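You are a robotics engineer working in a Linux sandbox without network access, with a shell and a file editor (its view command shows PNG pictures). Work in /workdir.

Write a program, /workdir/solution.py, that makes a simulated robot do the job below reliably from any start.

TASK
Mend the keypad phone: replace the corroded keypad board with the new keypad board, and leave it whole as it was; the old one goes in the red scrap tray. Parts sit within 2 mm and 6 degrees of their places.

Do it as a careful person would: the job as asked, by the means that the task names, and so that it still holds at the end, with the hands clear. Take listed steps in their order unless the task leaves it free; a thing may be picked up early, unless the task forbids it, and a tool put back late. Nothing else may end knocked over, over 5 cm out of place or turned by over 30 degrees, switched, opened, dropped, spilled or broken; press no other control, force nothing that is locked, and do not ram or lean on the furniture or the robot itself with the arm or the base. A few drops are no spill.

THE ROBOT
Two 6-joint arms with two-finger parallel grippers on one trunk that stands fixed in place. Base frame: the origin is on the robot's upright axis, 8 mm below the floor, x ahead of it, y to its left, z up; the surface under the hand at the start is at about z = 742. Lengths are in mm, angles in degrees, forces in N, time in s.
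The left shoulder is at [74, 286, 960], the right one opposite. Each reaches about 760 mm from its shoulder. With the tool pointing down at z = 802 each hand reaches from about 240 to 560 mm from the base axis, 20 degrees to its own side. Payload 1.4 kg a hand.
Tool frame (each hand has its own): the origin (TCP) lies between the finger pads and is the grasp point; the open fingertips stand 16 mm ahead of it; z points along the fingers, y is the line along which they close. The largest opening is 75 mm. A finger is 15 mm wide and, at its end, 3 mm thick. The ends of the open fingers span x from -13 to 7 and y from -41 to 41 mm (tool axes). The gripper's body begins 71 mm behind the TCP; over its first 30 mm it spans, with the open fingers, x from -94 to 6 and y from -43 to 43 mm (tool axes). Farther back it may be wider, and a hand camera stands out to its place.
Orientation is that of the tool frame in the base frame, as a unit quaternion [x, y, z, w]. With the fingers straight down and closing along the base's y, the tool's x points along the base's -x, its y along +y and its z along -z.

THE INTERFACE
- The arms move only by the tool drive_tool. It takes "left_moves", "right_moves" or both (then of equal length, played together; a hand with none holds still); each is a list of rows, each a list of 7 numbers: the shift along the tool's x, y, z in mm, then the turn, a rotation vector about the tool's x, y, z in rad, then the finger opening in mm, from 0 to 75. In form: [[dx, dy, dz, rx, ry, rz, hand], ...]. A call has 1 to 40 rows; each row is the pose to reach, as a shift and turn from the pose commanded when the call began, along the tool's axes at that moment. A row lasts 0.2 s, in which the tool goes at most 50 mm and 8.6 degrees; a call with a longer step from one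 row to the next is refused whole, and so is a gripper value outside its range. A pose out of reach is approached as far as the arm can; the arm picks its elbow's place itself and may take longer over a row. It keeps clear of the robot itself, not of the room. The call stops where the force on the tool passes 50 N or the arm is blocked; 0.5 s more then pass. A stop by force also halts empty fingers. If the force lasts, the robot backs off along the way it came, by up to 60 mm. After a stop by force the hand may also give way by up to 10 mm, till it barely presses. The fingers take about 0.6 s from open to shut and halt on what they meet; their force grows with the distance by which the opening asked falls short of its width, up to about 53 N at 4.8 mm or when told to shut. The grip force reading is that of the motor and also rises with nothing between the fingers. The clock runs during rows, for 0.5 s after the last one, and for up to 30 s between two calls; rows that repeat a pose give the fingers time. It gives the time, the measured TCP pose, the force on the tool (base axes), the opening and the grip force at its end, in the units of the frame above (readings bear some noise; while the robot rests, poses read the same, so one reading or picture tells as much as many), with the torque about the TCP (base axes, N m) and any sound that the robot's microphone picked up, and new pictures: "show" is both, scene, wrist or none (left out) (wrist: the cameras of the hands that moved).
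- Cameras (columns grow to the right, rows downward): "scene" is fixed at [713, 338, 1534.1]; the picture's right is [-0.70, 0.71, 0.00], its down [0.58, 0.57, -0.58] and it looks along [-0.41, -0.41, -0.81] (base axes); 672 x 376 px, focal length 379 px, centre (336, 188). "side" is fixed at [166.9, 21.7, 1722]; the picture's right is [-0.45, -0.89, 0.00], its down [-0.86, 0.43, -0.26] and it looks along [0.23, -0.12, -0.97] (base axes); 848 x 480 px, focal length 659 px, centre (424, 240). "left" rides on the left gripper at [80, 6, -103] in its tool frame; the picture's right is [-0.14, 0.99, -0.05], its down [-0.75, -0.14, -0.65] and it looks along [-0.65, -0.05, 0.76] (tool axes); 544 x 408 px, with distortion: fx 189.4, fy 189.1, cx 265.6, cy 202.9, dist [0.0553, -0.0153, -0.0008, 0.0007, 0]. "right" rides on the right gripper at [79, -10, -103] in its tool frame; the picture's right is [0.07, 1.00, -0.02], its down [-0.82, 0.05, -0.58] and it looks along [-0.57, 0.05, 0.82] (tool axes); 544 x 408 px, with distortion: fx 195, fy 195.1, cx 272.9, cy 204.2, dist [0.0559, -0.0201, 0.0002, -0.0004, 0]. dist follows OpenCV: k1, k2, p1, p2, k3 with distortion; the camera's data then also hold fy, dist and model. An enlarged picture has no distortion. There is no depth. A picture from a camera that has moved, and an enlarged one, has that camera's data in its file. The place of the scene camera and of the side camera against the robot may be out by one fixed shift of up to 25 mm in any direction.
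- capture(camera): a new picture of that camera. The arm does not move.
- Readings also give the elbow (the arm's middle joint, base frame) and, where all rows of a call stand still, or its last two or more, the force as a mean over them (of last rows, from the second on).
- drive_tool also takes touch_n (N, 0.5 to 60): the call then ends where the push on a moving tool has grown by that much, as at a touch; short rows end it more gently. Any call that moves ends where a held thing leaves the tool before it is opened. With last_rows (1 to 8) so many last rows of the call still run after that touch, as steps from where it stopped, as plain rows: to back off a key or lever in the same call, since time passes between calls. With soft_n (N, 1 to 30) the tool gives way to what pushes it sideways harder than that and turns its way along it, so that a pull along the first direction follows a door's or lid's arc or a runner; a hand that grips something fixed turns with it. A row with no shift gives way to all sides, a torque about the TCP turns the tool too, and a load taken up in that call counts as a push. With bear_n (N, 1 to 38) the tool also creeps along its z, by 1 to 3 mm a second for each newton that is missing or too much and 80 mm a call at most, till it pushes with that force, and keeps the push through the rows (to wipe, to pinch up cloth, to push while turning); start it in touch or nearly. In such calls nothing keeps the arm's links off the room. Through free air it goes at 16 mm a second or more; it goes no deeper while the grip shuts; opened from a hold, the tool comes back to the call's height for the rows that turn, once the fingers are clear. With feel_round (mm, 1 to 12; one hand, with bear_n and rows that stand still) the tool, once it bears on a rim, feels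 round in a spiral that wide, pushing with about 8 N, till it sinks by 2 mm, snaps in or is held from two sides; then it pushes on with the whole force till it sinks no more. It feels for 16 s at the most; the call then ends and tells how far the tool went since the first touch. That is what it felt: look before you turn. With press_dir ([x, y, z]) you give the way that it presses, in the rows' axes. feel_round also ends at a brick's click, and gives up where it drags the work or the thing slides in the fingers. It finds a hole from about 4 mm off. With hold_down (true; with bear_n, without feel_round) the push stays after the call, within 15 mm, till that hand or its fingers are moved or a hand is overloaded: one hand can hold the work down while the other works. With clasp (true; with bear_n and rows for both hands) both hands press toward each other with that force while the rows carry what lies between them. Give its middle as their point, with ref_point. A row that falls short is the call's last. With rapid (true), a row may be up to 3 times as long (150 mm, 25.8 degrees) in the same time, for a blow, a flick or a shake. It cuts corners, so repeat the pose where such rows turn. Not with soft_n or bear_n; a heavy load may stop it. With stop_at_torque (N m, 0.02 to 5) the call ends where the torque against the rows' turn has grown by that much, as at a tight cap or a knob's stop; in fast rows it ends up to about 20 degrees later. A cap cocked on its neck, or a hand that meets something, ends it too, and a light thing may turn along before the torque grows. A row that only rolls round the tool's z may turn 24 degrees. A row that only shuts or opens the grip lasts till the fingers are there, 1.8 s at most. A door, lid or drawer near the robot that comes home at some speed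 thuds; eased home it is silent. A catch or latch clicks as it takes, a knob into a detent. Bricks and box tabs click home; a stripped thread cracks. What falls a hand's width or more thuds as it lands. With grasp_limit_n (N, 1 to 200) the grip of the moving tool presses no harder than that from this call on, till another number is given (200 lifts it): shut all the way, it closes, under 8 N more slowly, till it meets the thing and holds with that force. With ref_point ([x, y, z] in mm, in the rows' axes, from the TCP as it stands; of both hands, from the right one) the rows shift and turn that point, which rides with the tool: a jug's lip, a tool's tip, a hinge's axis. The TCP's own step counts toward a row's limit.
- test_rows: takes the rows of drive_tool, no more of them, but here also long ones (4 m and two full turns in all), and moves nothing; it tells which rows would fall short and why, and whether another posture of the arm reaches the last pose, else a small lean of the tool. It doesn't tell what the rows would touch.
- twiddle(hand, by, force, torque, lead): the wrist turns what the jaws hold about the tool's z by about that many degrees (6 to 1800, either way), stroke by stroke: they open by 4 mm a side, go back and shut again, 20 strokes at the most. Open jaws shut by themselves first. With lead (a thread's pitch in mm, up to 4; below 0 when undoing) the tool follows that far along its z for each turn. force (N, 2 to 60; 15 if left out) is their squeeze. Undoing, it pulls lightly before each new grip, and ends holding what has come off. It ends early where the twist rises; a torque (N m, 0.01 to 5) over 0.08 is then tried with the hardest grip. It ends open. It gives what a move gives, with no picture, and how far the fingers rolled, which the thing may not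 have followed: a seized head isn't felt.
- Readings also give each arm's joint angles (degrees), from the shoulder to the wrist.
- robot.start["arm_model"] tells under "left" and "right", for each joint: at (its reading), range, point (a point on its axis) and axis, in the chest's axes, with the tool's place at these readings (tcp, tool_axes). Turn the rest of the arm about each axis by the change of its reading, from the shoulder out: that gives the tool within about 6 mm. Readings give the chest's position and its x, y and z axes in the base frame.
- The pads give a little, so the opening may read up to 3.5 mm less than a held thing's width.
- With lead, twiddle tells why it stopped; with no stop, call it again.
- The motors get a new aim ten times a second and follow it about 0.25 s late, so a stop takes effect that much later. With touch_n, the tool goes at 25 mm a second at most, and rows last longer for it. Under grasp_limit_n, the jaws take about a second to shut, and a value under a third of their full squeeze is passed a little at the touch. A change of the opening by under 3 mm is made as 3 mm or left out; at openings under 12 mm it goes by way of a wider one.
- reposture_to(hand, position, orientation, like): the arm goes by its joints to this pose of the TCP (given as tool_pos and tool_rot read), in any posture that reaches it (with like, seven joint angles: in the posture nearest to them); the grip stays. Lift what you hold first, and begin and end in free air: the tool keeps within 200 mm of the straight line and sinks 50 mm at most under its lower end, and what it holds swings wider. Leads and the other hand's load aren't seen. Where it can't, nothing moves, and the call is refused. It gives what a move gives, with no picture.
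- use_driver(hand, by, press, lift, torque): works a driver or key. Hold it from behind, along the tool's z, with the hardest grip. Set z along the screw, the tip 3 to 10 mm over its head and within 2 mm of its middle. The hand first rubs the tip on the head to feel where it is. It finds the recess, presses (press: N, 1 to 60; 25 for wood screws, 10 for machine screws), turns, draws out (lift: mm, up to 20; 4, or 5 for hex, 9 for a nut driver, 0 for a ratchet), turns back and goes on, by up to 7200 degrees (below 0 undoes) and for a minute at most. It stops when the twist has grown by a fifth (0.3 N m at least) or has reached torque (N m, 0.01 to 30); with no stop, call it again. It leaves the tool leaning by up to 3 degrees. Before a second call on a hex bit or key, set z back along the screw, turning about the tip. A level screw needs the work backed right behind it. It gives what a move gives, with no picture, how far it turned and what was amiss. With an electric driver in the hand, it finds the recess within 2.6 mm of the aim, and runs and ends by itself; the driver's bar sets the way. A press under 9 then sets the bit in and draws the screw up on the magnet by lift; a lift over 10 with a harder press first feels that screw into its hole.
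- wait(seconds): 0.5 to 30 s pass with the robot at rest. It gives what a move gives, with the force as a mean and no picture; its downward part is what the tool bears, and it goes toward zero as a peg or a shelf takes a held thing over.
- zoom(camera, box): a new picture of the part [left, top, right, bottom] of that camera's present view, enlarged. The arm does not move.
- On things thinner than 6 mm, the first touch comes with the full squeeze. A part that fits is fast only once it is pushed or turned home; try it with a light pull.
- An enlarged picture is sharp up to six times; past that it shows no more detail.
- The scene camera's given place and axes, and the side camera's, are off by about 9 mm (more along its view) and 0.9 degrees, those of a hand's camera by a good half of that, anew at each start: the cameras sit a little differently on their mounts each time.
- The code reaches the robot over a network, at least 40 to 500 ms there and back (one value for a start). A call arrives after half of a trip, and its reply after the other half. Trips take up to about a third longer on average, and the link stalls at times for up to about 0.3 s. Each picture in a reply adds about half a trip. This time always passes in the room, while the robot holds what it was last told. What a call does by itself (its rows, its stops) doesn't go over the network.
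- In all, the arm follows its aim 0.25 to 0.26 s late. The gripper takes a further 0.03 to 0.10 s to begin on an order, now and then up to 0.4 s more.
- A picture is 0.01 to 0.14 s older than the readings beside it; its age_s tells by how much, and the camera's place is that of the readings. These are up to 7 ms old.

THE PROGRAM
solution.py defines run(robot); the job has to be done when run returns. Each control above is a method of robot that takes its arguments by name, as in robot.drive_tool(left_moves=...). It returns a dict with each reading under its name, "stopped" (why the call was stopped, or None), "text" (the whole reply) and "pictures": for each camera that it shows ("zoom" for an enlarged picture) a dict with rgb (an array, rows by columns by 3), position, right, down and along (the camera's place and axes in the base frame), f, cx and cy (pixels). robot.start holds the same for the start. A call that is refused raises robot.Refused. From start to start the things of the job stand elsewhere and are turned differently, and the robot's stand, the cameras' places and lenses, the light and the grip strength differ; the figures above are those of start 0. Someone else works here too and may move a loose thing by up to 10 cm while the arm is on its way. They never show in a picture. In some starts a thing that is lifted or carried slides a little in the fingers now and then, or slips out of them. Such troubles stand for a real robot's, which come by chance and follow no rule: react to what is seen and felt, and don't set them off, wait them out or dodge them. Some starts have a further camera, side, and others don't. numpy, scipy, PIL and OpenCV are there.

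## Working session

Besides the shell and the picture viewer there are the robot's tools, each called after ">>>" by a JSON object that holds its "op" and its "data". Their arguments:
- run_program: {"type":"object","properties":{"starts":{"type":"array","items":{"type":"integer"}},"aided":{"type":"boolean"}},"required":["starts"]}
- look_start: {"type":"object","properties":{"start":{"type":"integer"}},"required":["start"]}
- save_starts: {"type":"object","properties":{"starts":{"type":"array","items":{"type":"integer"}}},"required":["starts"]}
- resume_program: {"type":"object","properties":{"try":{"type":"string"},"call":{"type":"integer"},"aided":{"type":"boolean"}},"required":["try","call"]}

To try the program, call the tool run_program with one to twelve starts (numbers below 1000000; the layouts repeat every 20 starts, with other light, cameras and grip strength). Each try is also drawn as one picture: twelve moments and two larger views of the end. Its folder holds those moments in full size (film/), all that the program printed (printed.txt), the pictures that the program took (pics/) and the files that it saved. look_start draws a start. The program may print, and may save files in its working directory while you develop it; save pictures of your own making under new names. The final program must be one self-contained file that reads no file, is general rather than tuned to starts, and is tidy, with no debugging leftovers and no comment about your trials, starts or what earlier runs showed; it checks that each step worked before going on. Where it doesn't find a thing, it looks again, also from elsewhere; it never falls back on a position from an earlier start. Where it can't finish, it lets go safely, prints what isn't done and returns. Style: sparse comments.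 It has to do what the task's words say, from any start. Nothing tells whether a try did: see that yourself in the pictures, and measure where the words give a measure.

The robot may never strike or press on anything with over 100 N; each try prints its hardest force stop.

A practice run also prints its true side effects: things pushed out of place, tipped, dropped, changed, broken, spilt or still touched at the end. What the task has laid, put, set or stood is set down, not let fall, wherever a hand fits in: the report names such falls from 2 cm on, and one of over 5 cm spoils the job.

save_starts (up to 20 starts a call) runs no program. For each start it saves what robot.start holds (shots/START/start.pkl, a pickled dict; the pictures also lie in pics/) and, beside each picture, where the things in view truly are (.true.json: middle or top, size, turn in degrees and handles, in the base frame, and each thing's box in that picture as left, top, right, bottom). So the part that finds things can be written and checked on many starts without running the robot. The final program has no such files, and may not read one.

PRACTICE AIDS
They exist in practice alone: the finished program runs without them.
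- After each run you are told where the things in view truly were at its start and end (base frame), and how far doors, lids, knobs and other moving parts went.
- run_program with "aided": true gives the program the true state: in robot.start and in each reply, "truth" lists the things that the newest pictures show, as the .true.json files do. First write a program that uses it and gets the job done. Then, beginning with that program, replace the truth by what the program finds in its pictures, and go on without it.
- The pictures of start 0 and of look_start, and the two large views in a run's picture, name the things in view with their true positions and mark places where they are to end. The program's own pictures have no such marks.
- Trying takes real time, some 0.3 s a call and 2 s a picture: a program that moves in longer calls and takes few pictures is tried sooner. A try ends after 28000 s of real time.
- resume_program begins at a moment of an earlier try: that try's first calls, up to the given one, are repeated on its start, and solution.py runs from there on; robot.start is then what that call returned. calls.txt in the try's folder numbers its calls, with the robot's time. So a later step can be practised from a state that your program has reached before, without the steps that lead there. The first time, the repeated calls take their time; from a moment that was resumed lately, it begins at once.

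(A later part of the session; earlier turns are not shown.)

```bash
cd /workdir && cat src/a_geom.py src/b_shapes.py
```

```text
"""Replace the keypad board of the phone. Lengths are in mm, poses are 4 x 4 matrices."""
from itertools import product

import cv2
import numpy as np
from scipy.optimize import least_squares
from scipy.spatial.transform import Rotation


class Trouble(Exception):
    pass


# ---------------------------------------------------------------- geometry

def pose(p=(0, 0, 0), turn=(0, 0, 0)):
    T = np.eye(4)
    T[:3, :3] = cv2.Rodrigues(np.radians(turn))[0]
    T[:3, 3] = p
    return T


def flat(x=0.0, y=0.0, z=0.0, yaw=0.0):
    return pose((x, y, z), (0, 0, yaw))


def raised(T, by):
    return flat(z=by) @ T


def inv(T):
    out = np.eye(4)
    out[:3, :3] = T[:3, :3].T
    out[:3, 3] = -T[:3, :3].T @ T[:3, 3]
    return out


def apply(T, P):
    return np.asarray(P, float) @ T[:3, :3].T + T[:3, 3]


def scaled(T, factor):
    out = T.copy()
    out[:3, 3] *= factor
    return out


def rotvec(T):
    return Rotation.from_matrix(T[:3, :3]).as_rotvec()


def yaw_of(T):
    return np.degrees(np.arctan2(T[1, 0], T[0, 0]))


def tilt_of(T):
    return np.degrees(np.arccos(np.clip(T[2, 2], -1, 1)))


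def levelled(T):
    return flat(*T[:3, 3], yaw_of(T))


def wrap(angle):
    return (angle + 180) % 360 - 180


def gap(A, B):
    """Shift (mm) and turn (degrees) that lead from A to B, in A's axes."""
    D = inv(A) @ B
    return np.r_[D[:3, 3], np.degrees(rotvec(D))]


def nudged(T, d):
    return T @ pose(d[:3], d[3:])


def apart(A, B):
    return np.linalg.norm(A[:2, 3] - B[:2, 3])


def corners(lo, hi):
    return np.array(list(product(*zip(lo, hi))), float)


def grid(*axes):
    return np.stack(np.meshgrid(*axes), -1).reshape(-1, len(axes))


# ---------------------------------------------------------------- what the things look like
# A shape is a table of edge points: place, tangent, outward normal, height of the wall below, tone.
# A tone weighs log R, G, B so that the inside of the edge scores higher than the outside.
# Sizes are nominal, x points to the display end; the true scale is measured at run time.

DARK = (-1 / 3, -1 / 3, -1 / 3)
PALE = (1, 0, 0)
GREY = (1.4, -0.8, -0.6)
RED = (1, -0.7, -0.3)
ORANGE = (0.8, -0.3, -0.5)
GOLD = (0.7, 0, -0.7)
GREEN = (-0.4, 1.2, -0.8)
OLIVE = (0.5, 0.7, -1.0)


def line(a, b, z, tone, wall=0.0, step=2.0):
    a, d = np.array(a, float), np.subtract(b, a)
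    n = max(1, round(np.linalg.norm(d) / step))
    tx, ty = d / np.linalg.norm(d)
    return [[*(a + d * (i + 0.5) / n), z, tx, ty, 0, ty, -tx, 0, wall, *tone] for i in range(n)]


def rect(x0, x1, y0, y1, z, tone, wall=0.0, r=1.0, step=2.0):
    sides = [((x0 + r, y0), (x1 - r, y0)), ((x1, y0 + r), (x1, y1 - r)),
             ((x1 - r, y1), (x0 + r, y1)), ((x0, y1 - r), (x0, y0 + r))]
    return [row for a, b in sides for row in line(a, b, z, tone, wall, step)]


def disc(x, y, r, z, tone, n):
    turns = np.arange(n) * 2 * np.pi / n
    return [[x + r * c, y + r * s, z, -s, c, 0, c, s, 0, 0, *tone] for c, s in zip(np.cos(turns), np.sin(turns))]


def mirrored(rows):
    return [np.multiply(row, [sx, sy, 1] * 3 + [1] * 4) for row in rows for sx in (1, -1) for sy in (1, -1)]


def holder_shape():
    bracket = [((65, 14), (65, 31)), ((64, 32.15), (47, 32.15)), ((45.85, 31), (45.85, 27.5)), ((60.5, 13), (64, 13))]
    quarter = [row for a, b in bracket for row in line(a, b, 5.1, DARK, 5.1, 1)]
    quarter += line((42, 26), (0, 26), 6, DARK, 6, 3) + line((58.9, 0), (58.9, 11), 6, DARK, 6)
    return rect(-85.15, 85.15, -50.2, 50.2, 0, GREY, r=6, step=3) + mirrored(quarter)


def cover_shape():
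    window = np.negative(ORANGE)
    return (rect(-59, 59, -26, 26, 18.1, ORANGE, 18.1, 7) + rect(-44.15, -2.45, -18, 18, 18.1, window, r=3)
            + rect(7.75, 40.55, -16.2, 16.2, 18.1, window, r=2))


def frame_shape():
    return rect(-56.25, 56.25, -22.35, 22.35, 3.4, PALE, 3.4, 4.5, 1.5) + mirrored(disc(51, 16.4, 1.65, 3.4, DARK, 10))


def keypad_shape():
    return (rect(-22.3, 22.3, -19.25, 19.25, 6.6, DARK, 6.6, 10) + rect(12.4, 19.6, 6.3, 16.9, 9.7, GREEN, r=1.5, step=1)
            + rect(12.4, 19.6, -16.9, -6.3, 9.7, RED, r=1.5, step=1))


def display_shape():
    return rect(-12.9, 18, -15.9, 15.9, 6.1, DARK) + rect(-18.25, -14.35, -9.7, 9.7, 6.1, ORANGE)


def earpiece_shape():
    return rect(-4.15, 4.15, -8.05, 8.05, 6.3, GOLD, 4, 2.5, 0.7) + rect(-2.25, 2.25, -5.8, 5.8, 6.3, np.negative(GOLD), 0, 1.5, 0.7)


def board_shape(tone, pads=False):
    rows = rect(-54.2, 54.2, -21.3, 21.3, 3.2, tone, 3.2, 4)
    for patch in ((7.6, 31, -15.6, 15.6), (34.75, 44.5, 2.9, 12.6), (36.7, 40.6, -13.6, -1.9)):
        rows += rect(*patch, 3.35, np.negative(tone))
    for i, j in product(range(5 * pads), (-1, 0, 1)):
        rows += disc(-40.63 + 8.7 * i, 11.6 * j, 2.96, 3.35, RED, 4)
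    return rows


def tray_shape():
    """Without the far end, so that it fits trays of any length."""
    return [row for a, b in (((-65, -48), (60, -48)), ((60, 48), (-65, 48)), ((-77, 36), (-77, -36)))
            for row in line(a, b, 24, RED, 24)]


def finger_shape(opening):
    outline = np.array([(-40, 1.46, -25.8), (-6, -0.16, 14.1), (7, 0, 15.1), (7, 2.93, 16.2),
                        (7.6, 7.58, -12.2), (7.6, 17.58, -36)]) + (0, opening / 2, 0)
    normals = [(0, -1, 0), (0, -1, 0), (1, 0, 1), (0, 1, 0), (0, 1, 0)]
    rows = [[*(a + (b - a) * (i + 1) / (n + 1)), *((b - a) / np.linalg.norm(b - a)), *normal, 0, *DARK]
            for a, b, normal, n in zip(outline, outline[1:], normals, (16, 8, 6, 14, 10)) for i in range(n)]
    return np.vstack([rows, np.multiply(rows, [1, -1, 1] * 3 + [1] * 4)])


class Thing:
    """Its origin is the middle of its underside. seat: (x, z) of its place in the holder, or on the frame.
    tip: height of the fingertips when it is gripped. entry: how far over its seat it is free of the phone."""

    def __init__(self, name, shape, size, tone=None, seat=(0, 0), tip=0.0, entry=0.0, squeeze=15, riders=()):
        self.name, self.shape, self.size, self.tone = name, np.array(shape), np.array(size, float), tone
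        self.seat, self.tip, self.entry, self.squeeze, self.riders = flat(seat[0], 0, seat[1]), tip, entry, squeeze, riders
        self.lo, self.hi = self.size * (-0.5, -0.5, 0), self.size * (0.5, 0.5, 1)
        self.pose = None

    def with_riders(self):
        return np.vstack([self.shape] + [r.shape + np.r_[r.seat[:3, 3], np.zeros(10)] for r in self.riders])

    def off(self, goal):
        """How far its corners are from where they would be at the goal: sideways and in height."""
        C = corners(self.lo, self.hi)[::2]
        d = apply(inv(goal) @ self.pose, C) - C
        return np.linalg.norm(d[:, :2], axis=1).max(), np.abs(d[:, 2]).max()
```

```bash
cd /workdir && cat src/c_vision.py src/d_hand.py
```

```text
# ---------------------------------------------------------------- pictures

class Picture:
    def __init__(self, data):
        self.rgb = np.ascontiguousarray(data["rgb"])
        self.h, self.w = self.rgb.shape[:2]
        self.f = np.array([data["f"], data.get("fy", data["f"])])
        self.c = np.array([data["cx"], data["cy"]]) - 0.5
        self.dist = data.get("dist")
        self.pose = pose(data["position"])
        self.pose[:3, :3] = Rotation.from_matrix(np.c_[data["right"], data["down"], data["along"]]).as_matrix()
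        self.smooth = cv2.GaussianBlur(self.rgb.astype(np.float32), (0, 0), 0.7)
        self.hidden = np.zeros((self.h, self.w), np.uint8)

    def project(self, P):
        xy = P[..., :2] / np.maximum(P[..., 2:], 1.0)
        if self.dist is not None:
            r2 = np.minimum((xy ** 2).sum(-1, keepdims=True), 3.3)
            xy = xy * (1 + self.dist[0] * r2 + self.dist[1] * r2 ** 2)
        return xy * self.f + self.c

    def sample(self, uv):
        return cv2.remap(self.smooth, uv.astype(np.float32), None, cv2.INTER_LINEAR, borderMode=cv2.BORDER_REPLICATE)

    def shows(self, uv):
        u, v = np.moveaxis(np.round(np.clip(uv, -9, 9999)).astype(int), -1, 0)
        inside = (u > 2) & (v > 2) & (u < self.w - 3) & (v < self.h - 3)
        return inside & (self.hidden[np.clip(v, 0, self.h - 1), np.clip(u, 0, self.w - 1)] == 0)

    def hide(self, P):
        hull = cv2.convexHull(np.clip(self.project(P), -9999, 9999).astype(np.int32))
        cv2.fillConvexPoly(self.hidden, hull, 1)

    def colours(self, P):
        """Log colours at a 2-d array of points in the room, and whether they are in view."""
        uv = self.project(apply(inv(self.pose), P))
        return np.log(self.sample(uv) + 14), self.shows(uv)


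def blobs(pic, thing, table):
    """Poses of the patches on the table that have the thing's tone and size, the likeliest first."""
    cell, x0, y0 = 2.5, 50, -750
    X, Y = np.meshgrid(np.arange(x0, 800, cell), np.arange(y0, -y0, cell))
    colour, seen = pic.colours(np.stack([X, Y, np.full(X.shape, table + 6 + thing.size[2] / 2)], -1))
    if not seen.any():
        return []
    tone = colour @ thing.tone
    found = []
    for level in np.arange(np.percentile(tone[seen], 15), tone[seen].max(), 0.06):
        mask = cv2.morphologyEx(((tone > level) & seen).astype(np.uint8), cv2.MORPH_CLOSE, np.ones((3, 3), np.uint8))
        for contour in cv2.findContours(mask, cv2.RETR_LIST, cv2.CHAIN_APPROX_SIMPLE)[0]:
            (u, v), (a, b), yaw = cv2.minAreaRect(contour)
            ratio = (np.array([max(a, b), min(a, b)]) + 1) * cell / (thing.size[:2] + 0.4 * thing.size[2])
            fill = -cv2.contourArea(contour, True) / (a * b + 1)
            if 0.75 < ratio[0] < 1.25 and 0.7 < ratio[1] < 1.45 and fill > 0.45:
                found.append((np.abs(np.log(ratio)) @ (2, 1) - fill, x0 + u * cell, y0 + v * cell, yaw + 90 * (a < b)))
    poses = []
    for _, x, y, yaw in sorted(found):
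        T = flat(x, y, table + 6, yaw)
        if all(apart(T, other) > 12 for other in poses):
            poses.append(T)
    return poses[:4]


def behind_box(P, T, lo, hi):
    """Which points (camera frame) a box with pose T hides."""
    eye = inv(T)[:3, 3]
    ray = apply(inv(T), P) - eye
    ray[np.abs(ray) < 1e-9] = 1e-9
    a, b = (lo - eye) / ray, (hi - eye) / ray
    enter = np.minimum(a, b).max(1)
    return (enter < np.maximum(a, b).min(1)) & (enter < 1)


class Edges:
    """The edge points of a shape that a picture should show, and where they are found in it."""

    def __init__(self, pic, shape, T, boxes=()):
        eye = inv(T)[:3, 3]
        P = shape[:, 0:3].copy()
        wall_seen = ((eye - P) * shape[:, 6:9]).sum(1) > 0
        P[wall_seen, 2] -= shape[wall_seen, 9]
        C = apply(T, P)
        ok = pic.shows(pic.project(C)) & (C[:, 2] > 20)
        for box in boxes:
            ok &= ~behind_box(C, *box)
        self.pic, self.P, self.rows = pic, P[ok], shape[ok]
        self.uv = pic.project(C[ok])
        along = pic.project(apply(T, self.P + 0.1 * self.rows[:, 3:6])) - self.uv
        outward = pic.project(apply(T, self.P + 0.1 * self.rows[:, 6:9])) - self.uv
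        self.along = along / (np.linalg.norm(along, axis=1, keepdims=True) + 1e-12)
        normal = self.along[:, ::-1] * (1, -1)
        self.normal = normal * np.where((normal * outward).sum(1) < 0, -1, 1)[:, None]

    def profile(self, reach):
        """Along each normal: the offsets, the contrast in the edge's tone, and the plain slope."""
        s = np.arange(-reach - 1.5, reach + 1.51, 0.5)
        uv = self.uv[:, None] + self.normal[:, None] * s[:, None]
        rgb = sum(self.pic.sample(uv + k * self.along[:, None]) for k in (-1.5, 0, 1.5)) / 3
        tone = (np.log(rgb + 14) * self.rows[:, None, 10:13]).sum(-1)
        slope = np.linalg.norm(rgb[:, 1:-5] + rgb[:, 2:-4] - rgb[:, 4:-2] - rgb[:, 5:-1], axis=-1)
        return s[3:-3], tone[:, :-6] - tone[:, 6:], slope

    def match(self, reach):
        s, contrast, slope = self.profile(reach)
        rows = np.arange(len(slope))
        k = (np.sqrt(np.clip(contrast, 0, None)) * np.exp(-0.7 * (s / reach) ** 2)).argmax(1)
        j = np.clip((slope * (np.abs(s - s[k][:, None]) < 1.1)).argmax(1), 1, len(s) - 2)
        a, b, c = slope[rows, j - 1], slope[rows, j], slope[rows, j + 1]
        offset = s[j] + 0.5 * np.clip((a - c) / np.minimum(2 * (a - 2 * b + c), -1e-6), -1, 1)
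        self.target = self.uv + self.normal * offset[:, None]
        self.weight = np.clip((contrast[rows, k] - 0.04) / 0.08, 0, 1) * (k > 0) * (k < len(s) - 1)

    def misfit(self, T):
        return ((self.pic.project(apply(T, self.P)) - self.target) * self.normal).sum(1)

    def jacobian(self, T):
        moved = [self.pic.project(apply(nudged(T, d), self.P)) - self.uv for d in np.eye(6) * 0.01]
        return (np.array(moved) * self.normal).sum(-1).T * 100


def coarse_fit(pic, shape, T, reach, boxes, turning):
    """The best of many shifts and turns of the shape, by the votes of its edge points."""
    e = Edges(pic, shape, T, boxes)
    if len(e.P) < 16:
        return T
    per_mm = pic.f[0] / np.linalg.norm(T[:3, 3])
    s, contrast, _ = e.profile(np.ceil(2.2 * reach * per_mm))
    width = int(reach * per_mm / 6) * 2 + 1
    votes = cv2.blur(cv2.dilate(np.clip(contrast, 0, 0.3).astype(np.float32), np.ones((1, width), np.uint8)), (width, 1))
    eye = inv(T)[:3, 3]
    ways = np.array([[1, 0, 0, 0, 0, 0], [0, 1, 0, 0, 0, 0], [*eye / np.linalg.norm(eye), 0, 0, 0], [0, 0, 0, 0, 0, 0.7 * turning]])
    steps = grid(*[np.linspace(-reach, reach, n) for n in ((13, 13, 3, 7) if turning else (17, 17, 9, 1))]) @ ways
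    k = np.clip(np.rint(2 * (steps @ e.jacobian(T).T - s[0])).astype(int), 0, len(s) - 1)
    score = votes[np.arange(len(e.P)), k].mean(1) - 0.002 * np.linalg.norm(steps, axis=1) / reach
    return nudged(T, steps[score.argmax()])


def fit(pic, shape, T, reach, boxes=(), slack=(10, 10, 10, 5, 5, 8)):
    """The pose of a shape in the camera's frame, and the share of its edge points that agree with it."""
    prior = T
    while reach > 1.5:
        T = coarse_fit(pic, shape, T, reach, boxes, slack[5] > 2)
        reach /= 2.2
    for span, noise in ((7, 2.5), (5, 1.5), (4, 0.9), (3, 0.6), (3, 0.5)):
        e = Edges(pic, shape, T, boxes)
        if len(e.P) < max(16, 0.25 * len(shape)):
            return prior, 0.0
        e.match(span)
        J = e.jacobian(T)
        hold = (3 * noise / np.array(slack, float)) ** 2
        for _ in range(4):
            r = e.misfit(T)
            JW = J.T * (e.weight / (1 + (r / noise) ** 2))
            T = nudged(T, -np.linalg.solve(JW @ J + np.diag(hold), JW @ r + hold * gap(prior, T)))
    good = (np.abs(r) < 1.2) & (e.weight > 0)
    lengthwise = np.abs(e.rows[:, 6]) < 0.7
    return T, min(good[some].sum() / (some.sum() + 2) for some in (lengthwise, ~lengthwise))


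# ---------------------------------------------------------------- the arms

DOWN = pose(turn=(0, 180, 0))
FINGERTIP = np.array([7.0, 0, 16])
FINGER_HULL = np.array([(8.5, -1, 17.5), (8.5, 4.5, 17.5), (-7, -1, 17.5), (-7, 4.5, 17.5),
                        (9, -1, -55), (9, 27, -55), (-70, -1, -55), (-70, 27, -55)])
BODY = (-94, -50, -80), (6, 50, -66)
JOINTS = [0, 1, 3, 4, 5, 6]
# Swinging the command to and fro across each joint's friction lets the joint creep to the middle.
SHAKE = np.radians([0.5, 1.4, -0.9, 0.6, 0.8, 0.8])
FADE = np.linspace(1.4, 0.3, 14)


def grasp_pose(tip, lean=0, flip=0):
    """The tool's pose over a thing, with the lowest corner of the fingertips at the height tip."""
    return flat(yaw=flip) @ pose((0.12 * lean - 6, 0, tip), (0, -lean, 0)) @ DOWN @ pose(-FINGERTIP)


class Chain:
    def __init__(self, start, name):
        model, axes, origin = start["arm_model"][name], np.array(start["chest axes"]), np.array(start["chest position"])
        self.q0 = np.radians(model["at"])[JOINTS]
        self.points = np.array(model["point"])[JOINTS] @ axes + origin
        self.axes = np.array(model["axis"])[JOINTS] @ axes
        self.axes /= np.linalg.norm(self.axes, axis=1, keepdims=True)
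        self.tool = pose(np.array(model["tcp"]) @ axes + origin)
        self.tool[:3, :3] = Rotation.from_matrix((np.array(model["tool_axes"]) @ axes).T).as_matrix()
        self.limits = np.array(model["range"], float)[JOINTS]
        self.limits[2, 0] = 32  # the elbow stays bent

    def forward(self, q):
        T, points, axes = np.eye(4), [], []
        for point, axis, angle in zip(self.points, self.axes, np.degrees(q - self.q0)):
            points.append(apply(T, point))
            axes.append(T[:3, :3] @ axis)
            turn = pose(turn=axis * angle)
            turn[:3, 3] = point - turn[:3, :3] @ point
            T = T @ turn
        T = T @ self.tool
        return T, np.hstack([np.cross(axes, T[:3, 3] - points), axes]).T

    def inverse(self, T, q):
        for _ in range(20):
            now, J = self.forward(q)
            step = np.linalg.lstsq(J, np.r_[T[:3, 3] - now[:3, 3], rotvec(T @ inv(now))], rcond=None)[0]
            size = np.abs(step).max()
            q = q + step * 0.5 / max(size, 0.5)
            if size < 1e-4:
                return q
        raise Trouble("a pose is out of reach")

    def bearing(self, T):
        """The direction from the shoulder to the tool, and the tool's heading against it."""
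        x, y = T[:2, 3] - self.points[0, :2]
        direction = np.degrees(np.arctan2(y, x))
        return direction, wrap(yaw_of(T @ DOWN) - direction)


class Hand:
    """aim is the reading at which the arm would settle; offsets turn read joint angles into true ones."""

    def __init__(self, robot, name):
        self.robot, self.name, self.side = robot, name, 1 if name == "left" else -1
        self.chain = Chain(robot.start, name)
        self.q, self.offsets = self.chain.q0, np.zeros(6)
        self.note(robot.start)
        self.aim, self.opening = self.reading, 75
        self.lens = Picture(robot.start["pictures"][name])
        self.eye = inv(self.reading) @ self.lens.pose
        self.held = self.grip = None
        self.scale = 1.0
        self.parked = False

    def note(self, reply):
        self.reading = pose(reply[self.name + "_tool_pos"])
        self.reading[:3, :3] = Rotation.from_quat(reply[self.name + "_tool_rot"]).as_matrix()
        self.q = self.chain.inverse(self.reading, np.radians(reply[self.name + "_joint angles"])[JOINTS])
        self.width = reply[self.name + "_gripper_width"]
        self.heard = str(reply.get("heard") or "")

    @property
    def tool(self):
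        return self.chain.forward(self.q + self.offsets)[0]

    @property
    def camera(self):
        return self.tool @ self.eye

    def anchor(self, tool):
        self.offsets = self.chain.inverse(tool, self.q) - self.q

    def reaches(self, T, margin=6):
        direction, heading = self.chain.bearing(T)
        if abs(heading) > 130:
            return False
        try:
            q = np.degrees(self.chain.inverse(T, np.radians([direction, 25, 100, 55, 90, -heading])) - self.offsets)
        except Trouble:
            return False
        return bool(np.all((q > self.chain.limits[:, 0] + margin) & (q < self.chain.limits[:, 1] - margin)))

    def send(self, poses, **options):
        heard = ""
        for i in range(0, len(poses), 40):
            steps = [inv(self.aim) @ T for T in poses[i:i + 40]]
            rows = [[float(v) for v in (*D[:3, 3], *rotvec(D), self.opening)] for D in steps]
            reply = self.robot.drive_tool(**{self.name + "_moves": rows}, **options)
            self.note(reply)
            self.heard = heard = heard + self.heard
            if reply["stopped"]:
                self.aim = self.reading
                raise Trouble(f"the {self.name} arm stopped: {reply['stopped']}")
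            self.aim = poses[i + len(rows) - 1]

    def path(self, A, B, step):
        """A straight path that turns the way round that the wrist allows."""
        yaws = [sum(self.chain.bearing(T)) for T in (A, B)]
        first, last = (inv(flat(*T[:3, 3], yaw)) @ T for T, yaw in zip((A, B), yaws))
        tilt, shift = gap(first, last), B[:3, 3] - A[:3, 3]
        n = int(max(np.linalg.norm(shift) / step, (abs(yaws[1] - yaws[0]) + np.linalg.norm(tilt)) / min(step, 5))) + 1
        ease = [t * t * (3 - 2 * t) for t in np.arange(1, n + 1) / n]
        return [flat(*(A[:3, 3] + t * shift), yaws[0] + t * (yaws[1] - yaws[0])) @ nudged(first, t * tilt) for t in ease]

    def go(self, *targets, step=25, settle=False, shake=False, touching=False):
        """Moves the tool through true poses. Returns how far it stays above its aim."""
        q = self.chain.inverse(self.aim, self.q) + self.offsets
        joints = []
        for A, B in zip((self.chain.forward(q)[0], *targets), targets):
            for T in self.path(A, B, step):
                q = self.chain.inverse(T, q)
                joints.append(q - self.offsets)
        swing = [FADE[0] * shake] * len(joints)
        if settle or shake:
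            swing += [*FADE, 0]
            joints += joints[-1:] * (len(FADE) + 1)
        self.parked = False
        self.send([self.chain.forward(q + SHAKE * a * (-1) ** i)[0] for i, (q, a) in enumerate(zip(joints[::-1], swing[::-1]))][::-1])
        short = self.reading[2, 3] - self.aim[2, 3]
        if (settle or shake) and not touching:
            self.aim = nudged(self.aim, 0.5 * gap(self.aim, self.reading))
        return short

    def fingers(self, opening, **options):
        self.opening = min(opening, 75)
        self.send([self.aim] * 2, **options)

    def masked(self, pic):
        pic.pose = self.camera
        for side in (1, -1):
            pic.hide(apply(inv(self.eye), (FINGER_HULL + (0, self.width / 2, 0)) * (1, side, 1)))
        pic.hide(apply(inv(self.eye), corners(*BODY)))
        return pic

    def wide_view(self):
        pic = self.masked(Picture(self.robot.capture(camera=self.name)["pictures"][self.name]))
        if self.held:
            pic.hide(apply(inv(self.eye) @ self.grip, corners(self.held.lo - 3, self.held.hi + 3)))
        return pic

    def zoom(self, points):
        """An enlarged picture of these points in the room."""
        size = np.array([self.lens.w, self.lens.h])
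        uv = np.clip(self.lens.project(apply(inv(self.camera), points)), 0, size)
        half = size * np.clip((np.ptp(uv, axis=0) / size).max(), 0.18, 1) / 2
        middle = np.clip((uv.min(0) + uv.max(0)) / 2, half, size - half)
        box = [int(round(v)) for v in (*(middle - half), *(middle + half))]
        return Picture(self.robot.zoom(camera=self.name, box=box)["pictures"]["zoom"])

    def calibrate_eye(self):
        """Finds where the camera truly sits from the outline of the open fingers."""
        pic = self.zoom(apply(self.tool, corners((-25, -55, -15), (20, 55, 25))))
        T, quality = fit(pic, finger_shape(self.opening), inv(self.eye), 14, slack=(10, 10, 10, 0.6, 0.6, 0.6))
        if quality > 0.6:
            self.eye = inv(T)
        return quality > 0.6
```

```bash
cd /workdir && cat src/e_eyes.py
```

```text
# ---------------------------------------------------------------- where things are

PLATE = 8        # thickness of the holder's plate
SURE = 0.62      # share of edge points that a fit needs
ROOM = (8, 16)   # free margin round a thing: at its ends, and at its sides for the fingers
LEANS = (0, 5, 10, 15, 20, 25, 30)


class Bench:
    def __init__(self, robot):
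        self.robot = robot
        self.hands = [Hand(robot, "left"), Hand(robot, "right")]
        self.holder = Thing("phone holder", holder_shape(), (170, 100, 0))
        self.cover = Thing("front cover", cover_shape(), (118, 52, 18.1), ORANGE, (0, 6.55), 5, 24, 25)
        riders = [Thing("keypad", keypad_shape(), (44, 38, 6.5), DARK, (-23, 3.4), 3, 8, 6),
                  Thing("display", display_shape(), (39, 35, 6), DARK, (22.4, 3.4), 3, 8, 8),
                  Thing("earpiece", earpiece_shape(), (8, 16, 6), GOLD, (50.1, 3.4), 3, 8, 8)]
        self.frame = Thing("mid frame", frame_shape(), (112, 44, 3.4), GREY, (0, 12.3), -2, 10, 18, riders)
        self.old = Thing("corroded board", board_shape(OLIVE), (108, 42, 3.2), OLIVE, (0, 9), -1.3, 13, 18)
        self.new = Thing("new board", board_shape(GREEN, True), (108, 42, 3.2), GREEN, (0, 9), -1.3, 13, 18)
        self.tray = Thing("scrap tray", tray_shape(), (154, 96, 24), RED)
        self.rest = Thing("board rest", [], (115, 80, 8))
        self.parts = [self.cover, self.frame, self.old, self.new]
        self.table = 740.0  # a rough figure until the holder has been seen
        self.views = []
        self.sightings = []

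    def seat(self, part):
        return self.holder.pose @ scaled(part.seat, self.hands[0].scale)

    # -------- getting about

    def park(self, hand):
        if not hand.parked:
            self.travel(hand, flat(250, 400 * hand.side, self.table + 190) @ DOWN, alone=False)
            hand.parked = True

    def travel(self, hand, target, alone=True, settle=False):
        """Rises, crosses in front of the leaflet that stands behind the phone, and comes down on the target."""
        if alone:
            self.park(next(h for h in self.hands if h is not hand))
        lowest = self.table + 80
        if hand.held:
            lowest = self.table + 40 + (target[2, 3] - (target @ hand.grip)[2, 3])
        ends = [raised(T, max(0, lowest - T[2, 3])) for T in (hand.tool, target)]
        way = []
        if apart(*ends) > 25 or np.abs(gap(*ends)[3:]).max() > 12:
            way = [ends[0], *(self.drawn_back(T) for T in ends if apart(*ends) > 60), ends[1]]
        hand.go(*way, target, step=18 if hand.held else 30, settle=settle)

    def drawn_back(self, T):
        if self.holder.pose is None:
            return T
        ahead = max(0, (inv(self.holder.pose) @ T)[0, 3] - 5)
        return pose(-ahead * self.holder.pose[:3, 0]) @ T

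    def lookout(self, hand, place, height=170):
        """Takes the hand to where it overlooks a place, if it can."""
        if self.holder.pose is None:
            T = flat(270, place[1, 3], self.table + 200)
        else:
            T = self.drawn_back(flat(*place[:2, 3], self.table + height, yaw_of(self.holder.pose)))
        lean = next((lean for lean in LEANS if hand.reaches(T @ grasp_pose(0, lean))), None)
        if lean is not None:
            self.travel(hand, T @ grasp_pose(0, lean))
            hand.note(self.robot.wait(seconds=0.5))
        return lean is not None

    def nearer_first(self, place):
        return sorted(self.hands, key=lambda hand: -hand.side * place[1, 3])

    # -------- looking

    def picture(self, hand, things, margin):
        points = np.vstack([apply(T, corners(thing.lo - (margin, margin, 0), thing.hi + (margin, margin, 0))) for thing, T in things])
        return hand.masked(hand.zoom(points))

    def measure(self, hand, pic, thing, guess, reach, **options):
        def to_camera(T):
            return scaled(inv(hand.camera) @ T, 1 / hand.scale)

        T = to_camera(guess)
        above = [p for p in self.parts if p is not thing and p.pose is not None and (thing is self.holder or p is hand.held)]
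        boxes = [(to_camera(p.pose), p.lo - 1, p.hi + (1, 1, 7 if p.riders else 0)) for p in above]
        if thing.riders:
            T, _ = fit(pic, thing.with_riders(), T, reach, boxes)
            boxes += [(T @ r.seat, r.lo, r.hi) for r in thing.riders]
            reach = 0
        T, quality = fit(pic, thing.shape, T, reach, boxes, **options)
        return hand.camera @ scaled(T, hand.scale), quality

    def track(self, hand, pic, thing, reaches=(4, 14)):
        """Updates the pose of a thing that is near where it was thought to be."""
        for reach in reaches:
            T, quality = self.measure(hand, pic, thing, thing.pose, reach)
            if quality > SURE:
                thing.pose = T
                return True
        return False

    def look(self, hand, thing=None):
        """One picture for what the hand holds, the hand's own place over the holder, and one more thing."""
        if hand.held:
            hand.held.pose = hand.tool @ hand.grip
        at_holder = apart(hand.tool, self.holder.pose) < 60
        subjects = [t for t in (hand.held, self.holder if at_holder else None, thing) if t]
        pic = self.picture(hand, [(t, t.pose) for t in subjects], 5 if at_holder else 14)
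        if hand.held:
            if not self.track(hand, pic, hand.held):
                raise Trouble(f"the {hand.held.name} isn't seen in the hand")
            hand.grip = inv(hand.tool) @ hand.held.pose
        if at_holder:
            self.anchor(hand, pic)
        self.last_picture = pic
        return thing is None or self.track(hand, pic, thing)

    def anchor(self, hand, pic):
        for reach in (4, 12, 25):
            T, quality = self.measure(hand, pic, self.holder, self.holder.pose, reach)
            if quality > SURE:
                hand.anchor(self.holder.pose @ inv(T) @ hand.tool)
                if hand.held:
                    hand.held.pose = hand.tool @ hand.grip
                return
        raise Trouble("the holder isn't seen")

    def spot(self, hand, thing):
        """Looks for a thing in the whole of the hand's view."""
        view = hand.wide_view()
        self.views.append(view)
        for blob in blobs(view, thing, self.table):
            pic = self.picture(hand, [(thing, blob)], 25)
            blob = blob @ flat(yaw=180 * (abs(wrap(yaw_of(blob) - yaw_of(hand.tool @ DOWN))) > 90))
            T, quality = max((self.measure(hand, pic, thing, blob @ flat(yaw=flip), 14) for flip in (0, 180)), key=lambda m: m[1])
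            if thing is self.tray:
                T, quality = raised(blob, -6), 1
            if quality > SURE and tilt_of(T) < 20 and abs(T[2, 3] - self.table - 10) < 45:
                thing.pose = T
                return True
        return False

    def search(self, thing):
        places = [] if thing.pose is None else [thing.pose]
        for camera in ("scene", "side"):
            if camera in self.robot.start["pictures"]:
                places += blobs(Picture(self.robot.capture(camera=camera)["pictures"][camera]), thing, self.table)[:2]
        row = flat(350) if self.holder.pose is None else self.holder.pose
        stations = [row @ flat(x, y) for x in (0, -90) for y in range(-400, 401, 100)]
        for place in places + sorted(stations, key=lambda T: apart(T, (places + [row])[0])):
            hand = next((h for h in self.hands if h.held), self.nearer_first(place)[0])
            if self.lookout(hand, place) and self.spot(hand, thing):
                return hand
        raise Trouble(f"the {thing.name} isn't found")

    def free(self, part, T):
        """Whether the part and the fingers round it would meet only bare table there."""
        half = part.hi[:2] + ROOM
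        points = apply(T, grid(np.linspace(-half[0], half[0], 15), np.linspace(-half[1], half[1], 9), [0]))
        for other in (self.holder, self.tray, self.rest, *self.parts):
            if other is not part and other.pose is not None:
                if np.all(np.abs(apply(inv(other.pose), points)[:, :2]) < other.hi[:2] + ROOM, axis=1).any():
                    return False
        bare = np.zeros(len(points), bool)
        around = apply(self.holder.pose, grid(np.arange(-120, 60, 20), np.arange(-400, 401, 20), [-PLATE]))
        for view in self.views:
            table, seen = view.colours(around[None])
            if seen.sum() > 60:
                colour, shown = view.colours(points[None])
                d = colour[0] - np.median(table[seen], axis=0)
                bare |= shown[0] & (np.ptp(d, axis=1) < 0.2)
        return bare.mean() > 0.95

    # -------- first survey

    def touch_plate(self, hand, lean):
        """The scale of the phone follows from a picture taken with the fingertips on the holder's plate."""
        for depth in (4, 8, 12, 16):
            if hand.go(self.holder.pose @ grasp_pose(-depth, lean), step=8, settle=True, touching=True) > 2.5:
                break
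        self.look(hand)
        tips = apply(inv(self.holder.pose) @ hand.tool, FINGERTIP + [(0, y, 0) for y in (-39, 39)])
        eye = (inv(self.holder.pose) @ hand.camera)[2, 3]
        scale = hand.scale * (eye - tips[:, 2].min()) / eye
        if not 0.88 < scale < 1.12:
            raise Trouble("the holder's plate isn't felt where it is seen")
        hand.scale = scale
        self.anchor(hand, self.last_picture)

    def remember(self, hand):
        self.sightings.append((hand, hand.q, scaled(inv(hand.camera) @ self.holder.pose, 1 / hand.scale)))

    def reconcile(self):
        """The holder's pose and the joint offsets that agree best with all sightings."""
        def misfit(x):
            out = [x[4:] / np.radians(2.5)]
            for hand, q, seen in self.sightings:
                tool = hand.chain.forward(q + x[4:].reshape(2, 6)[self.hands.index(hand)])[0]
                out.append(gap(flat(*x[:4]), tool @ hand.eye @ scaled(seen, hand.scale)) / (2, 2, 2, 0.7, 0.7, 0.7))
            return np.concatenate(out)

        x = least_squares(misfit, np.r_[self.holder.pose[:3, 3], yaw_of(self.holder.pose), np.zeros(12)], x_scale="jac").x
        self.holder.pose, self.table = flat(*x[:4]), x[2] - PLATE
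        self.cover.pose = self.seat(self.cover)
        for hand, offsets in zip(self.hands, x[4:].reshape(2, 6)):
            hand.offsets = offsets

    def survey(self):
        for hand in self.hands:
            self.park(hand)
        self.search(self.cover)
        self.holder.pose = levelled(self.cover.pose) @ inv(self.cover.seat)
        for hand in self.nearer_first(self.holder.pose):
            hand.scale = self.nearer_first(self.holder.pose)[0].scale
            for x, y in ((-20, 130), (-20, 200), (-60, 40), (-60, 280)):
                if self.lookout(hand, self.holder.pose @ flat(x, y * hand.side)) and hand.calibrate_eye() and self.spot(hand, self.cover):
                    break
            else:
                raise Trouble(f"the {hand.name} camera doesn't show the fingers and the phone")
            self.holder.pose = self.cover.pose @ inv(self.cover.seat)
            self.remember(hand)
            self.reconcile()
            lean = next((a for a in LEANS if all(hand.reaches(self.holder.pose @ grasp_pose(z, a)) for z in (0, 60))), None)
            if lean is not None:
                self.travel(hand, self.holder.pose @ grasp_pose(55, lean), settle=True)
                self.look(hand)
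                self.remember(hand)
                hand.go(self.holder.pose @ grasp_pose(40, lean), settle=True)
                self.touch_plate(hand, lean)
                self.remember(hand)
                hand.go(self.holder.pose @ grasp_pose(55, lean))
                self.reconcile()
        self.views = []
        for thing, hand in zip((self.tray, self.new), self.hands):
            if not (self.lookout(hand, self.holder.pose @ flat(-100, 220 * hand.side)) and self.spot(hand, thing)):
                self.search(thing)
            if self.lookout(hand, thing.pose):
                self.spot(hand, thing)
        self.rest.pose = self.new.pose = levelled(self.new.pose)
```

```bash
cd /workdir && cat src/f_job.py dev.py x0.py x1.py
```

```text
# ---------------------------------------------------------------- the repair

class Repair(Bench):
    def spots(self, part, yaws=(0,)):
        """Free places on the table, the nearest to the holder first."""
        places = sorted(product(range(-140, 21, 20), range(-410, 411, 20)), key=lambda p: np.hypot(1.2 * p[0], p[1]))
        poses = (self.holder.pose @ flat(x, y, -PLATE, yaw) for x, y in places for yaw in yaws)
        return (T for T in poses if self.free(part, T))

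    def plan(self, part, start, goal, leans=LEANS):
        """A hand and a grasp (lean, flip) that serve at both poses."""
        at_holder = min(apart(T, self.holder.pose) for T in (start, goal)) < 5
        for lean, hand, flip in product(leans, self.nearer_first(goal), (0,) if at_holder else (0, 180)):
            grasp = grasp_pose(part.tip, lean, flip)
            if all(hand.reaches(raised(T @ grasp, z)) for z in (45, 0) for T in (start, goal)):
                return hand, lean, flip
        return None

    def pick(self, part, hand, lean, flip):
        seated = part.off(self.seat(part))[0] < 3

        def target(above=0.0):
            T = levelled(part.pose) if tilt_of(part.pose) < 3 else part.pose
            return raised(T @ grasp_pose(part.tip, lean, flip), above)

        hand.opening = min(75, part.size[1] + 22)
        over = part.size[2] - part.tip + 22
        for _ in range(4):
            self.travel(hand, target(over), settle=True)
            if not self.look(hand, part):
                self.search(part)
                raise Trouble(f"the {part.name} has moved")
            if apart(hand.tool, target()) < 3 and abs(gap(hand.tool, target())[5]) < 3:
                break
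        hand.go(target(6), step=8, settle=True)
        if not self.look(hand, part) or apart(hand.tool, target()) > 8:
            raise Trouble(f"the {part.name} has moved")
        for _ in range(3):
            hand.go(target(), step=8, settle=True, touching=not seated)
            if not seated or abs(hand.tool[2, 3] - target()[2, 3]) < 0.8:
                break
        hand.fingers(0, grasp_limit_n=part.squeeze)
        if abs(hand.width - part.size[1] * hand.scale) > 3:
            raise Trouble(f"the grip on the {part.name} is {hand.width:.1f} mm wide")
        hand.held, hand.grip = part, inv(hand.tool) @ part.pose
        start = hand.tool
        if part is self.cover and seated:
            for pull in range(12, 70, 6):
                hand.go(raised(start, pull), step=3)
                if hand.tool[2, 3] > start[2, 3] + 6:
                    break
        elif seated:
            hand.go(raised(start, part.entry), step=1.5, shake=True)
        hand.go(raised(start, max(self.table + 40 - part.pose[2, 3], 15)), step=8, settle=True)
        self.look(hand)

    def release(self, hand, spare=12):
        part, hand.held = hand.held, None
        if part:
            part.pose = hand.tool @ hand.grip
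        hand.fingers(hand.width + spare)
        start = hand.tool
        hand.go(raised(start, max(self.table + 70 - start[2, 3], 10)), step=10, settle=True)

    def set_down(self, hand, goal):
        """Lowers what the hand holds until the arm is borne up, and lets go."""
        target = goal @ inv(hand.grip)
        for depth in (4, 8, 12, 16, 20):
            short = hand.go(raised(target, -depth), step=5, settle=True, touching=True)
            if short > 2.5:
                break
        if not 2.5 < short < 15:
            raise Trouble(f"the {hand.held.name} doesn't come to rest at the height expected")
        hand.go(raised(target, short - depth - 1), touching=True, settle=True)
        self.release(hand, 10)

    def put_on_table(self, hand, goal):
        part = hand.held
        self.travel(hand, raised(goal, 30) @ inv(hand.grip), settle=True)
        self.look(hand)
        self.set_down(hand, goal)
        part.pose = levelled(part.pose)
        if not self.look(hand, part):
            self.search(part)

    def put_in_tray(self, hand, goal):
        part = hand.held
        for _ in range(4):
            self.travel(hand, raised(goal, 40) @ inv(hand.grip), settle=True)
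            self.tray.pose = self.tray.pose @ flat(yaw=180 * (abs(wrap(yaw_of(self.tray.pose) - yaw_of(hand.tool @ DOWN))) > 90))
            if not self.look(hand, self.tray):
                self.search(self.tray)
            goal = min(self.tray_places(), key=lambda T: abs(wrap(yaw_of(T) - yaw_of(goal))))
            if part.off(goal)[0] < 10:
                hand.go(raised(goal, 35) @ inv(hand.grip), settle=True)
                self.set_down(hand, goal)
                return
        raise Trouble("the hand doesn't get over the tray")

    def tray_places(self):
        return [flat(*self.tray.pose[:2, 3], self.table + 3.5, yaw_of(self.tray.pose) + flip) for flip in (0, 180)]

    def put_in_phone(self, hand, goal):
        part = hand.held
        self.travel(hand, raised(goal, part.entry + 4) @ inv(hand.grip), settle=True)
        for _ in range(4):
            self.look(hand)
            for _ in range(4):
                hand.go(raised(goal, part.entry - 2) @ inv(hand.grip), settle=True)
                self.look(hand)
                if part.off(goal)[0] < 0.8:
                    break
            hand.go(raised(goal, -1) @ inv(hand.grip), step=1.2, shake=True, touching=True)
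            self.look(hand)
            sideways, height = part.off(goal)
            if sideways < 1.8 and height < (4 if part is self.cover else 2.5):
                break
            hand.go(raised(goal, part.entry + 2) @ inv(hand.grip), step=2, shake=True)
        else:
            raise Trouble(f"the {part.name} doesn't go into its place")
        self.release(hand)
        if not self.look(hand, part) or part.off(goal)[0] > 1.8 or part.off(goal)[1] > (4 if part is self.cover else 1.8):
            raise Trouble(f"the {part.name} doesn't lie in its place")

    def relay(self, part, goals):
        """A place on the table from which the part can be taken anew, turned or by the other hand."""
        spots = list(self.spots(part, (0, 60, 90, 120, 180, -60, -90, -120)))
        for most in (1, 3, 5, 7):
            for spot in spots:
                first = self.plan(part, levelled(part.pose), spot, LEANS[:most])
                if first and any(self.plan(part, spot, goal, LEANS[:most]) for goal in goals):
                    return spot, first
        raise Trouble(f"no way is found to carry the {part.name}")

    def carry(self, part, goals, put):
        for attempt in range(8):
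            try:
                goal, plan = next(((T, p) for T in goals() for p in [self.plan(part, levelled(part.pose), T)] if p), (None, None))
                if plan is None:
                    spot, plan = self.relay(part, list(goals()))
                    self.pick(part, *plan)
                    self.put_on_table(plan[0], spot)
                    continue
                self.pick(part, *plan)
                put(plan[0], goal)
                return plan
            except Trouble as trouble:
                print(f"Trying again: {trouble}.")
                self.let_go()
        raise Trouble(f"the {part.name} couldn't be moved")

    def let_go(self):
        for hand in self.hands:
            if hand.held or hand.opening == 0:
                self.release(hand)

    def press_cover(self, hand, lean):
        seat = self.seat(self.cover)
        hand.fingers(41 * hand.scale)
        top = seat @ grasp_pose(self.cover.size[2] * hand.scale, lean)
        for force in (15, 25, 36):
            hand.go(raised(top, 6), settle=True)
            self.look(hand, self.cover)
            hand.go(raised(top, -2), step=3, settle=True, touching=True)
            aim = hand.aim
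            hand.send([aim] * 15, bear_n=force, press_dir=[float(v) for v in -top[2, :3]])
            heard = hand.heard
            hand.aim = hand.reading
            hand.go(raised(top, 25), settle=True)
            hand.go(raised(top, 25), settle=True)
            self.look(hand, self.cover)
            if "click" in heard:
                break

    def mend(self):
        self.survey()
        for part in (self.cover, self.frame):
            part.pose = self.seat(part)
            self.carry(part, lambda: (T for T in self.spots(part) if self.nearer_first(T)[0] is self.nearer_first(self.holder.pose)[0]), self.put_on_table)
        self.old.pose = self.seat(self.old)
        self.carry(self.old, self.tray_places, self.put_in_tray)
        for part in (self.new, self.frame, self.cover):
            hand, lean, _ = self.carry(part, lambda: [self.seat(part)], self.put_in_phone)
        self.press_cover(hand, lean)
        for hand in self.hands:
            self.park(hand)


def run(robot):
    Repair(robot).mend()


# ---- development hooks (not in the final program)
import pickle, traceback, time
np.set_printoptions(precision=1, suppress=True, linewidth=170)
_N=[0]; _CLK=[0]; _FITS=[]
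def _p(T): return f"({T[0,3]:.1f},{T[1,3]:.1f},{T[2,3]:.1f} y{yaw_of(T):.1f} t{tilt_of(T):.1f})"
def _draw(pic,shape,T,boxes):
    if not hasattr(pic,'im'): _N[0]+=1; pic.n=_N[0]; pic.im=cv2.resize(pic.rgb[...,::-1],None,fx=1.5,fy=1.5,interpolation=cv2.INTER_CUBIC); pic.fits=[]
    e=Edges(pic,shape,T,boxes)
    if len(e.P):
        e.match(3); r=e.misfit(T)
        for uv,a,w in zip(e.uv,r,e.weight):
            cv2.circle(pic.im,tuple(np.rint(((uv+.5)*1.5-.5)*16).astype(int).tolist()),16,(0,255,0) if abs(a)<1.2 and w>0 else (255,0,255),-1,cv2.LINE_AA,4)
    cv2.imwrite(f'v{pic.n:03d}.jpg',pic.im)
_fit=fit
def fit(pic,shape,T,reach,boxes=(),**k):
    R,q=_fit(pic,shape,T,reach,boxes,**k); _draw(pic,shape,R,boxes)
    pic.fits.append((shape.astype('f'),T,reach,list(boxes),k,R,q))
    pickle.dump(dict(rgb=cv2.imencode('.jpg',pic.rgb,[1,97,cv2.IMWRITE_JPEG_SAMPLING_FACTOR,cv2.IMWRITE_JPEG_SAMPLING_FACTOR_444])[1],f=pic.f,c=pic.c,hidden=cv2.imencode('.png',pic.hidden)[1],fits=pic.fits,pose=pic.pose),open(f'v{pic.n:03d}.pkl','wb'))
    return R,q
def _wrap(cls,name,before=None,after=None):
    f=getattr(cls,name)
    def g(self,*a,**k):
        if before: before(self,*a,**k)
        r=f(self,*a,**k)
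        if after: after(self,r,*a,**k)
        return r
    setattr(cls,name,g)
def _note(self,r,reply):
    _CLK[0]=reply['clock']; self.F=np.array(reply[self.name+'_force']); self.M=np.array(reply[self.name+'_wrist_torque'])
    if reply.get('heard') or reply.get('stopped'): print('   !!',round(_CLK[0]),self.name,reply.get('heard'),reply.get('stopped'),self.F)
_wrap(Hand,'note',after=_note)
_wrap(Hand,'go',after=lambda s,r,*t,**k: print('    go',s.name[0],_p(t[-1]@DOWN),'err',s.tool[:3,3]-t[-1][:3,3],gap(t[-1],s.tool)[3:],'short %.1f'%r,'F',s.F,''.join(x[:2] for x in k if k[x] is True)))
_wrap(Hand,'fingers',after=lambda s,r,o,**k: print('   fingers',round(o,1),s.width))
_wrap(Hand,'calibrate_eye',after=lambda s,r: print('  eye',s.name,r,s.eye[:3,3]))
_wrap(Bench,'measure',after=lambda s,r,h,pic,t,g,reach,**k: print('   v%03d'%pic.n,h.name[0],t.name,'r',reach,'q %.2f'%r[1],gap(g,r[0]),_p(r[0])))
def _look(s,r,h,t=None):
    t=t or h.held
    if t and t is not s.tray and apart(t.pose,s.holder.pose)<30: print('     in holder',t.name,gap(s.seat(t),t.pose),np.array(t.off(s.seat(t))))
_wrap(Bench,'look',after=_look)
_wrap(Bench,'touch_plate',after=lambda s,r,h,l: print('  scale',h.name,'%.4f'%h.scale,'lean',l))
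_wrap(Bench,'reconcile',after=lambda s,r: print('  holder',_p(s.holder.pose),*[np.degrees(h.offsets) for h in s.hands]))
def _d(a):
    return _p(a) if isinstance(a,np.ndarray) and a.shape==(4,4) else getattr(a,'name',a if isinstance(a,(int,float)) else '')
for _n in 'search spot pick put_on_table put_in_tray put_in_phone relay press_cover let_go'.split():
    _wrap(Repair,_n,before=lambda s,*a,_n=_n,**k: print('>',_n,*[_d(x) for x in a],'t',round(_CLK[0])))
_run=run
def run(robot):
    try: _run(robot)
    except Exception: print('CRASH',traceback.format_exc())
    print('END t',round(_CLK[0]),'cpu',round(time.process_time()))
    print(' '*1500)

def quick(s, hands=None):
    for hand in s.hands: s.park(hand)
    s.search(s.cover); s.holder.pose = levelled(s.cover.pose) @ inv(s.cover.seat)
    for hand in s.nearer_first(s.holder.pose)[:hands or 1][::-1]:
        for x, y in ((-20, 130), (-20, 200), (-60, 40), (-60, 280)):
            if s.lookout(hand, s.holder.pose @ flat(x, y * hand.side)) and hand.calibrate_eye() and s.spot(hand, s.cover): break
        s.holder.pose = s.cover.pose @ inv(s.cover.seat); s.remember(hand); s.reconcile()
        lean = next(a for a in LEANS if all(hand.reaches(s.holder.pose @ flat(30) @ grasp_pose(z, a)) for z in (0, 60)))
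        s.travel(hand, s.holder.pose @ grasp_pose(55, lean), settle=True); s.look(hand); s.remember(hand)
        hand.go(s.holder.pose @ grasp_pose(40, lean), settle=True); s.touch_plate(hand, lean); s.remember(hand)
        hand.go(s.holder.pose @ grasp_pose(40, lean)); s.reconcile()
    return hand, lean
def zs(s,hand):
    t={t['name']:t for t in s.robot.capture(camera=hand.name)['truth']}
    return [round(t[n]['centre'][2]-Z0.setdefault(n,t[n]['centre'][2])) if n in t else None for n in('black back shell','orange front cover')]
Z0={}
def _run(robot):
    s=Repair(robot); hand,lean=quick(s); c=s.cover; seat=s.seat(c); zs(s,hand)
    st=lambda z:[pose((0,0,z))]
    V=[('straight',25,st),('straight',25,st),('straight50',50,st),
       ('roll',50,lambda z:[pose((0,0,z),(3,0,0))]),
       ('pitch',50,lambda z:[pose((0,0,z),(0,1.5,0))]),
       ('y',50,lambda z:[pose((0,10,z))]),
       ('x',50,lambda z:[pose((-10,0,z))]),
       ('rock',50,lambda z:[pose((0,0,z),(a,0,0)) for a in (3,3,-3,-3)]),
       ('twist',50,lambda z:[pose((0,0,z),(0,0,a)) for a in (5,5,-5,-5)]),
       ('straight',25,st)]
    for name,sq,f in V:
        G=grasp_pose(4,lean); hand.opening=72
        hand.go(seat@G,step=8,settle=True)
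        hand.fingers(0,grasp_limit_n=sq); hand.held,hand.grip=c,inv(hand.tool)@c.pose
        for z in np.arange(2,50,2.5):
            F,M=hand.F,hand.M; hand.go(*[seat@D@G for D in f(z)],step=6)
            if hand.heard: break
        pop=hand.heard
        hand.go(raised(seat@G,8),settle=True,touching=True); s.look(hand)
        print('RES',name,pop,'z',z,F,'M*10',M*10,'shell,cover',zs(s,hand),end=' ')
        hand.fingers(0,grasp_limit_n=50)
        for i in range(2): hand.go(raised(seat,7)@inv(hand.grip),settle=True,touching=True); s.look(hand)
        hand.go(raised(seat,0)@inv(hand.grip),step=1.2,shake=True,touching=True); H=[(0,hand.heard)]
        for d in range(8,57,8):
            hand.go(raised(seat,-d)@inv(hand.grip),step=4); H.append((d,hand.heard))
        hand.go(raised(seat,-4)@inv(hand.grip),step=8); s.release(hand); c.pose=seat; s.look(hand,c); print('\nRES      press',[h for h in H if h[1]],gap(seat,c.pose)[:3])
```

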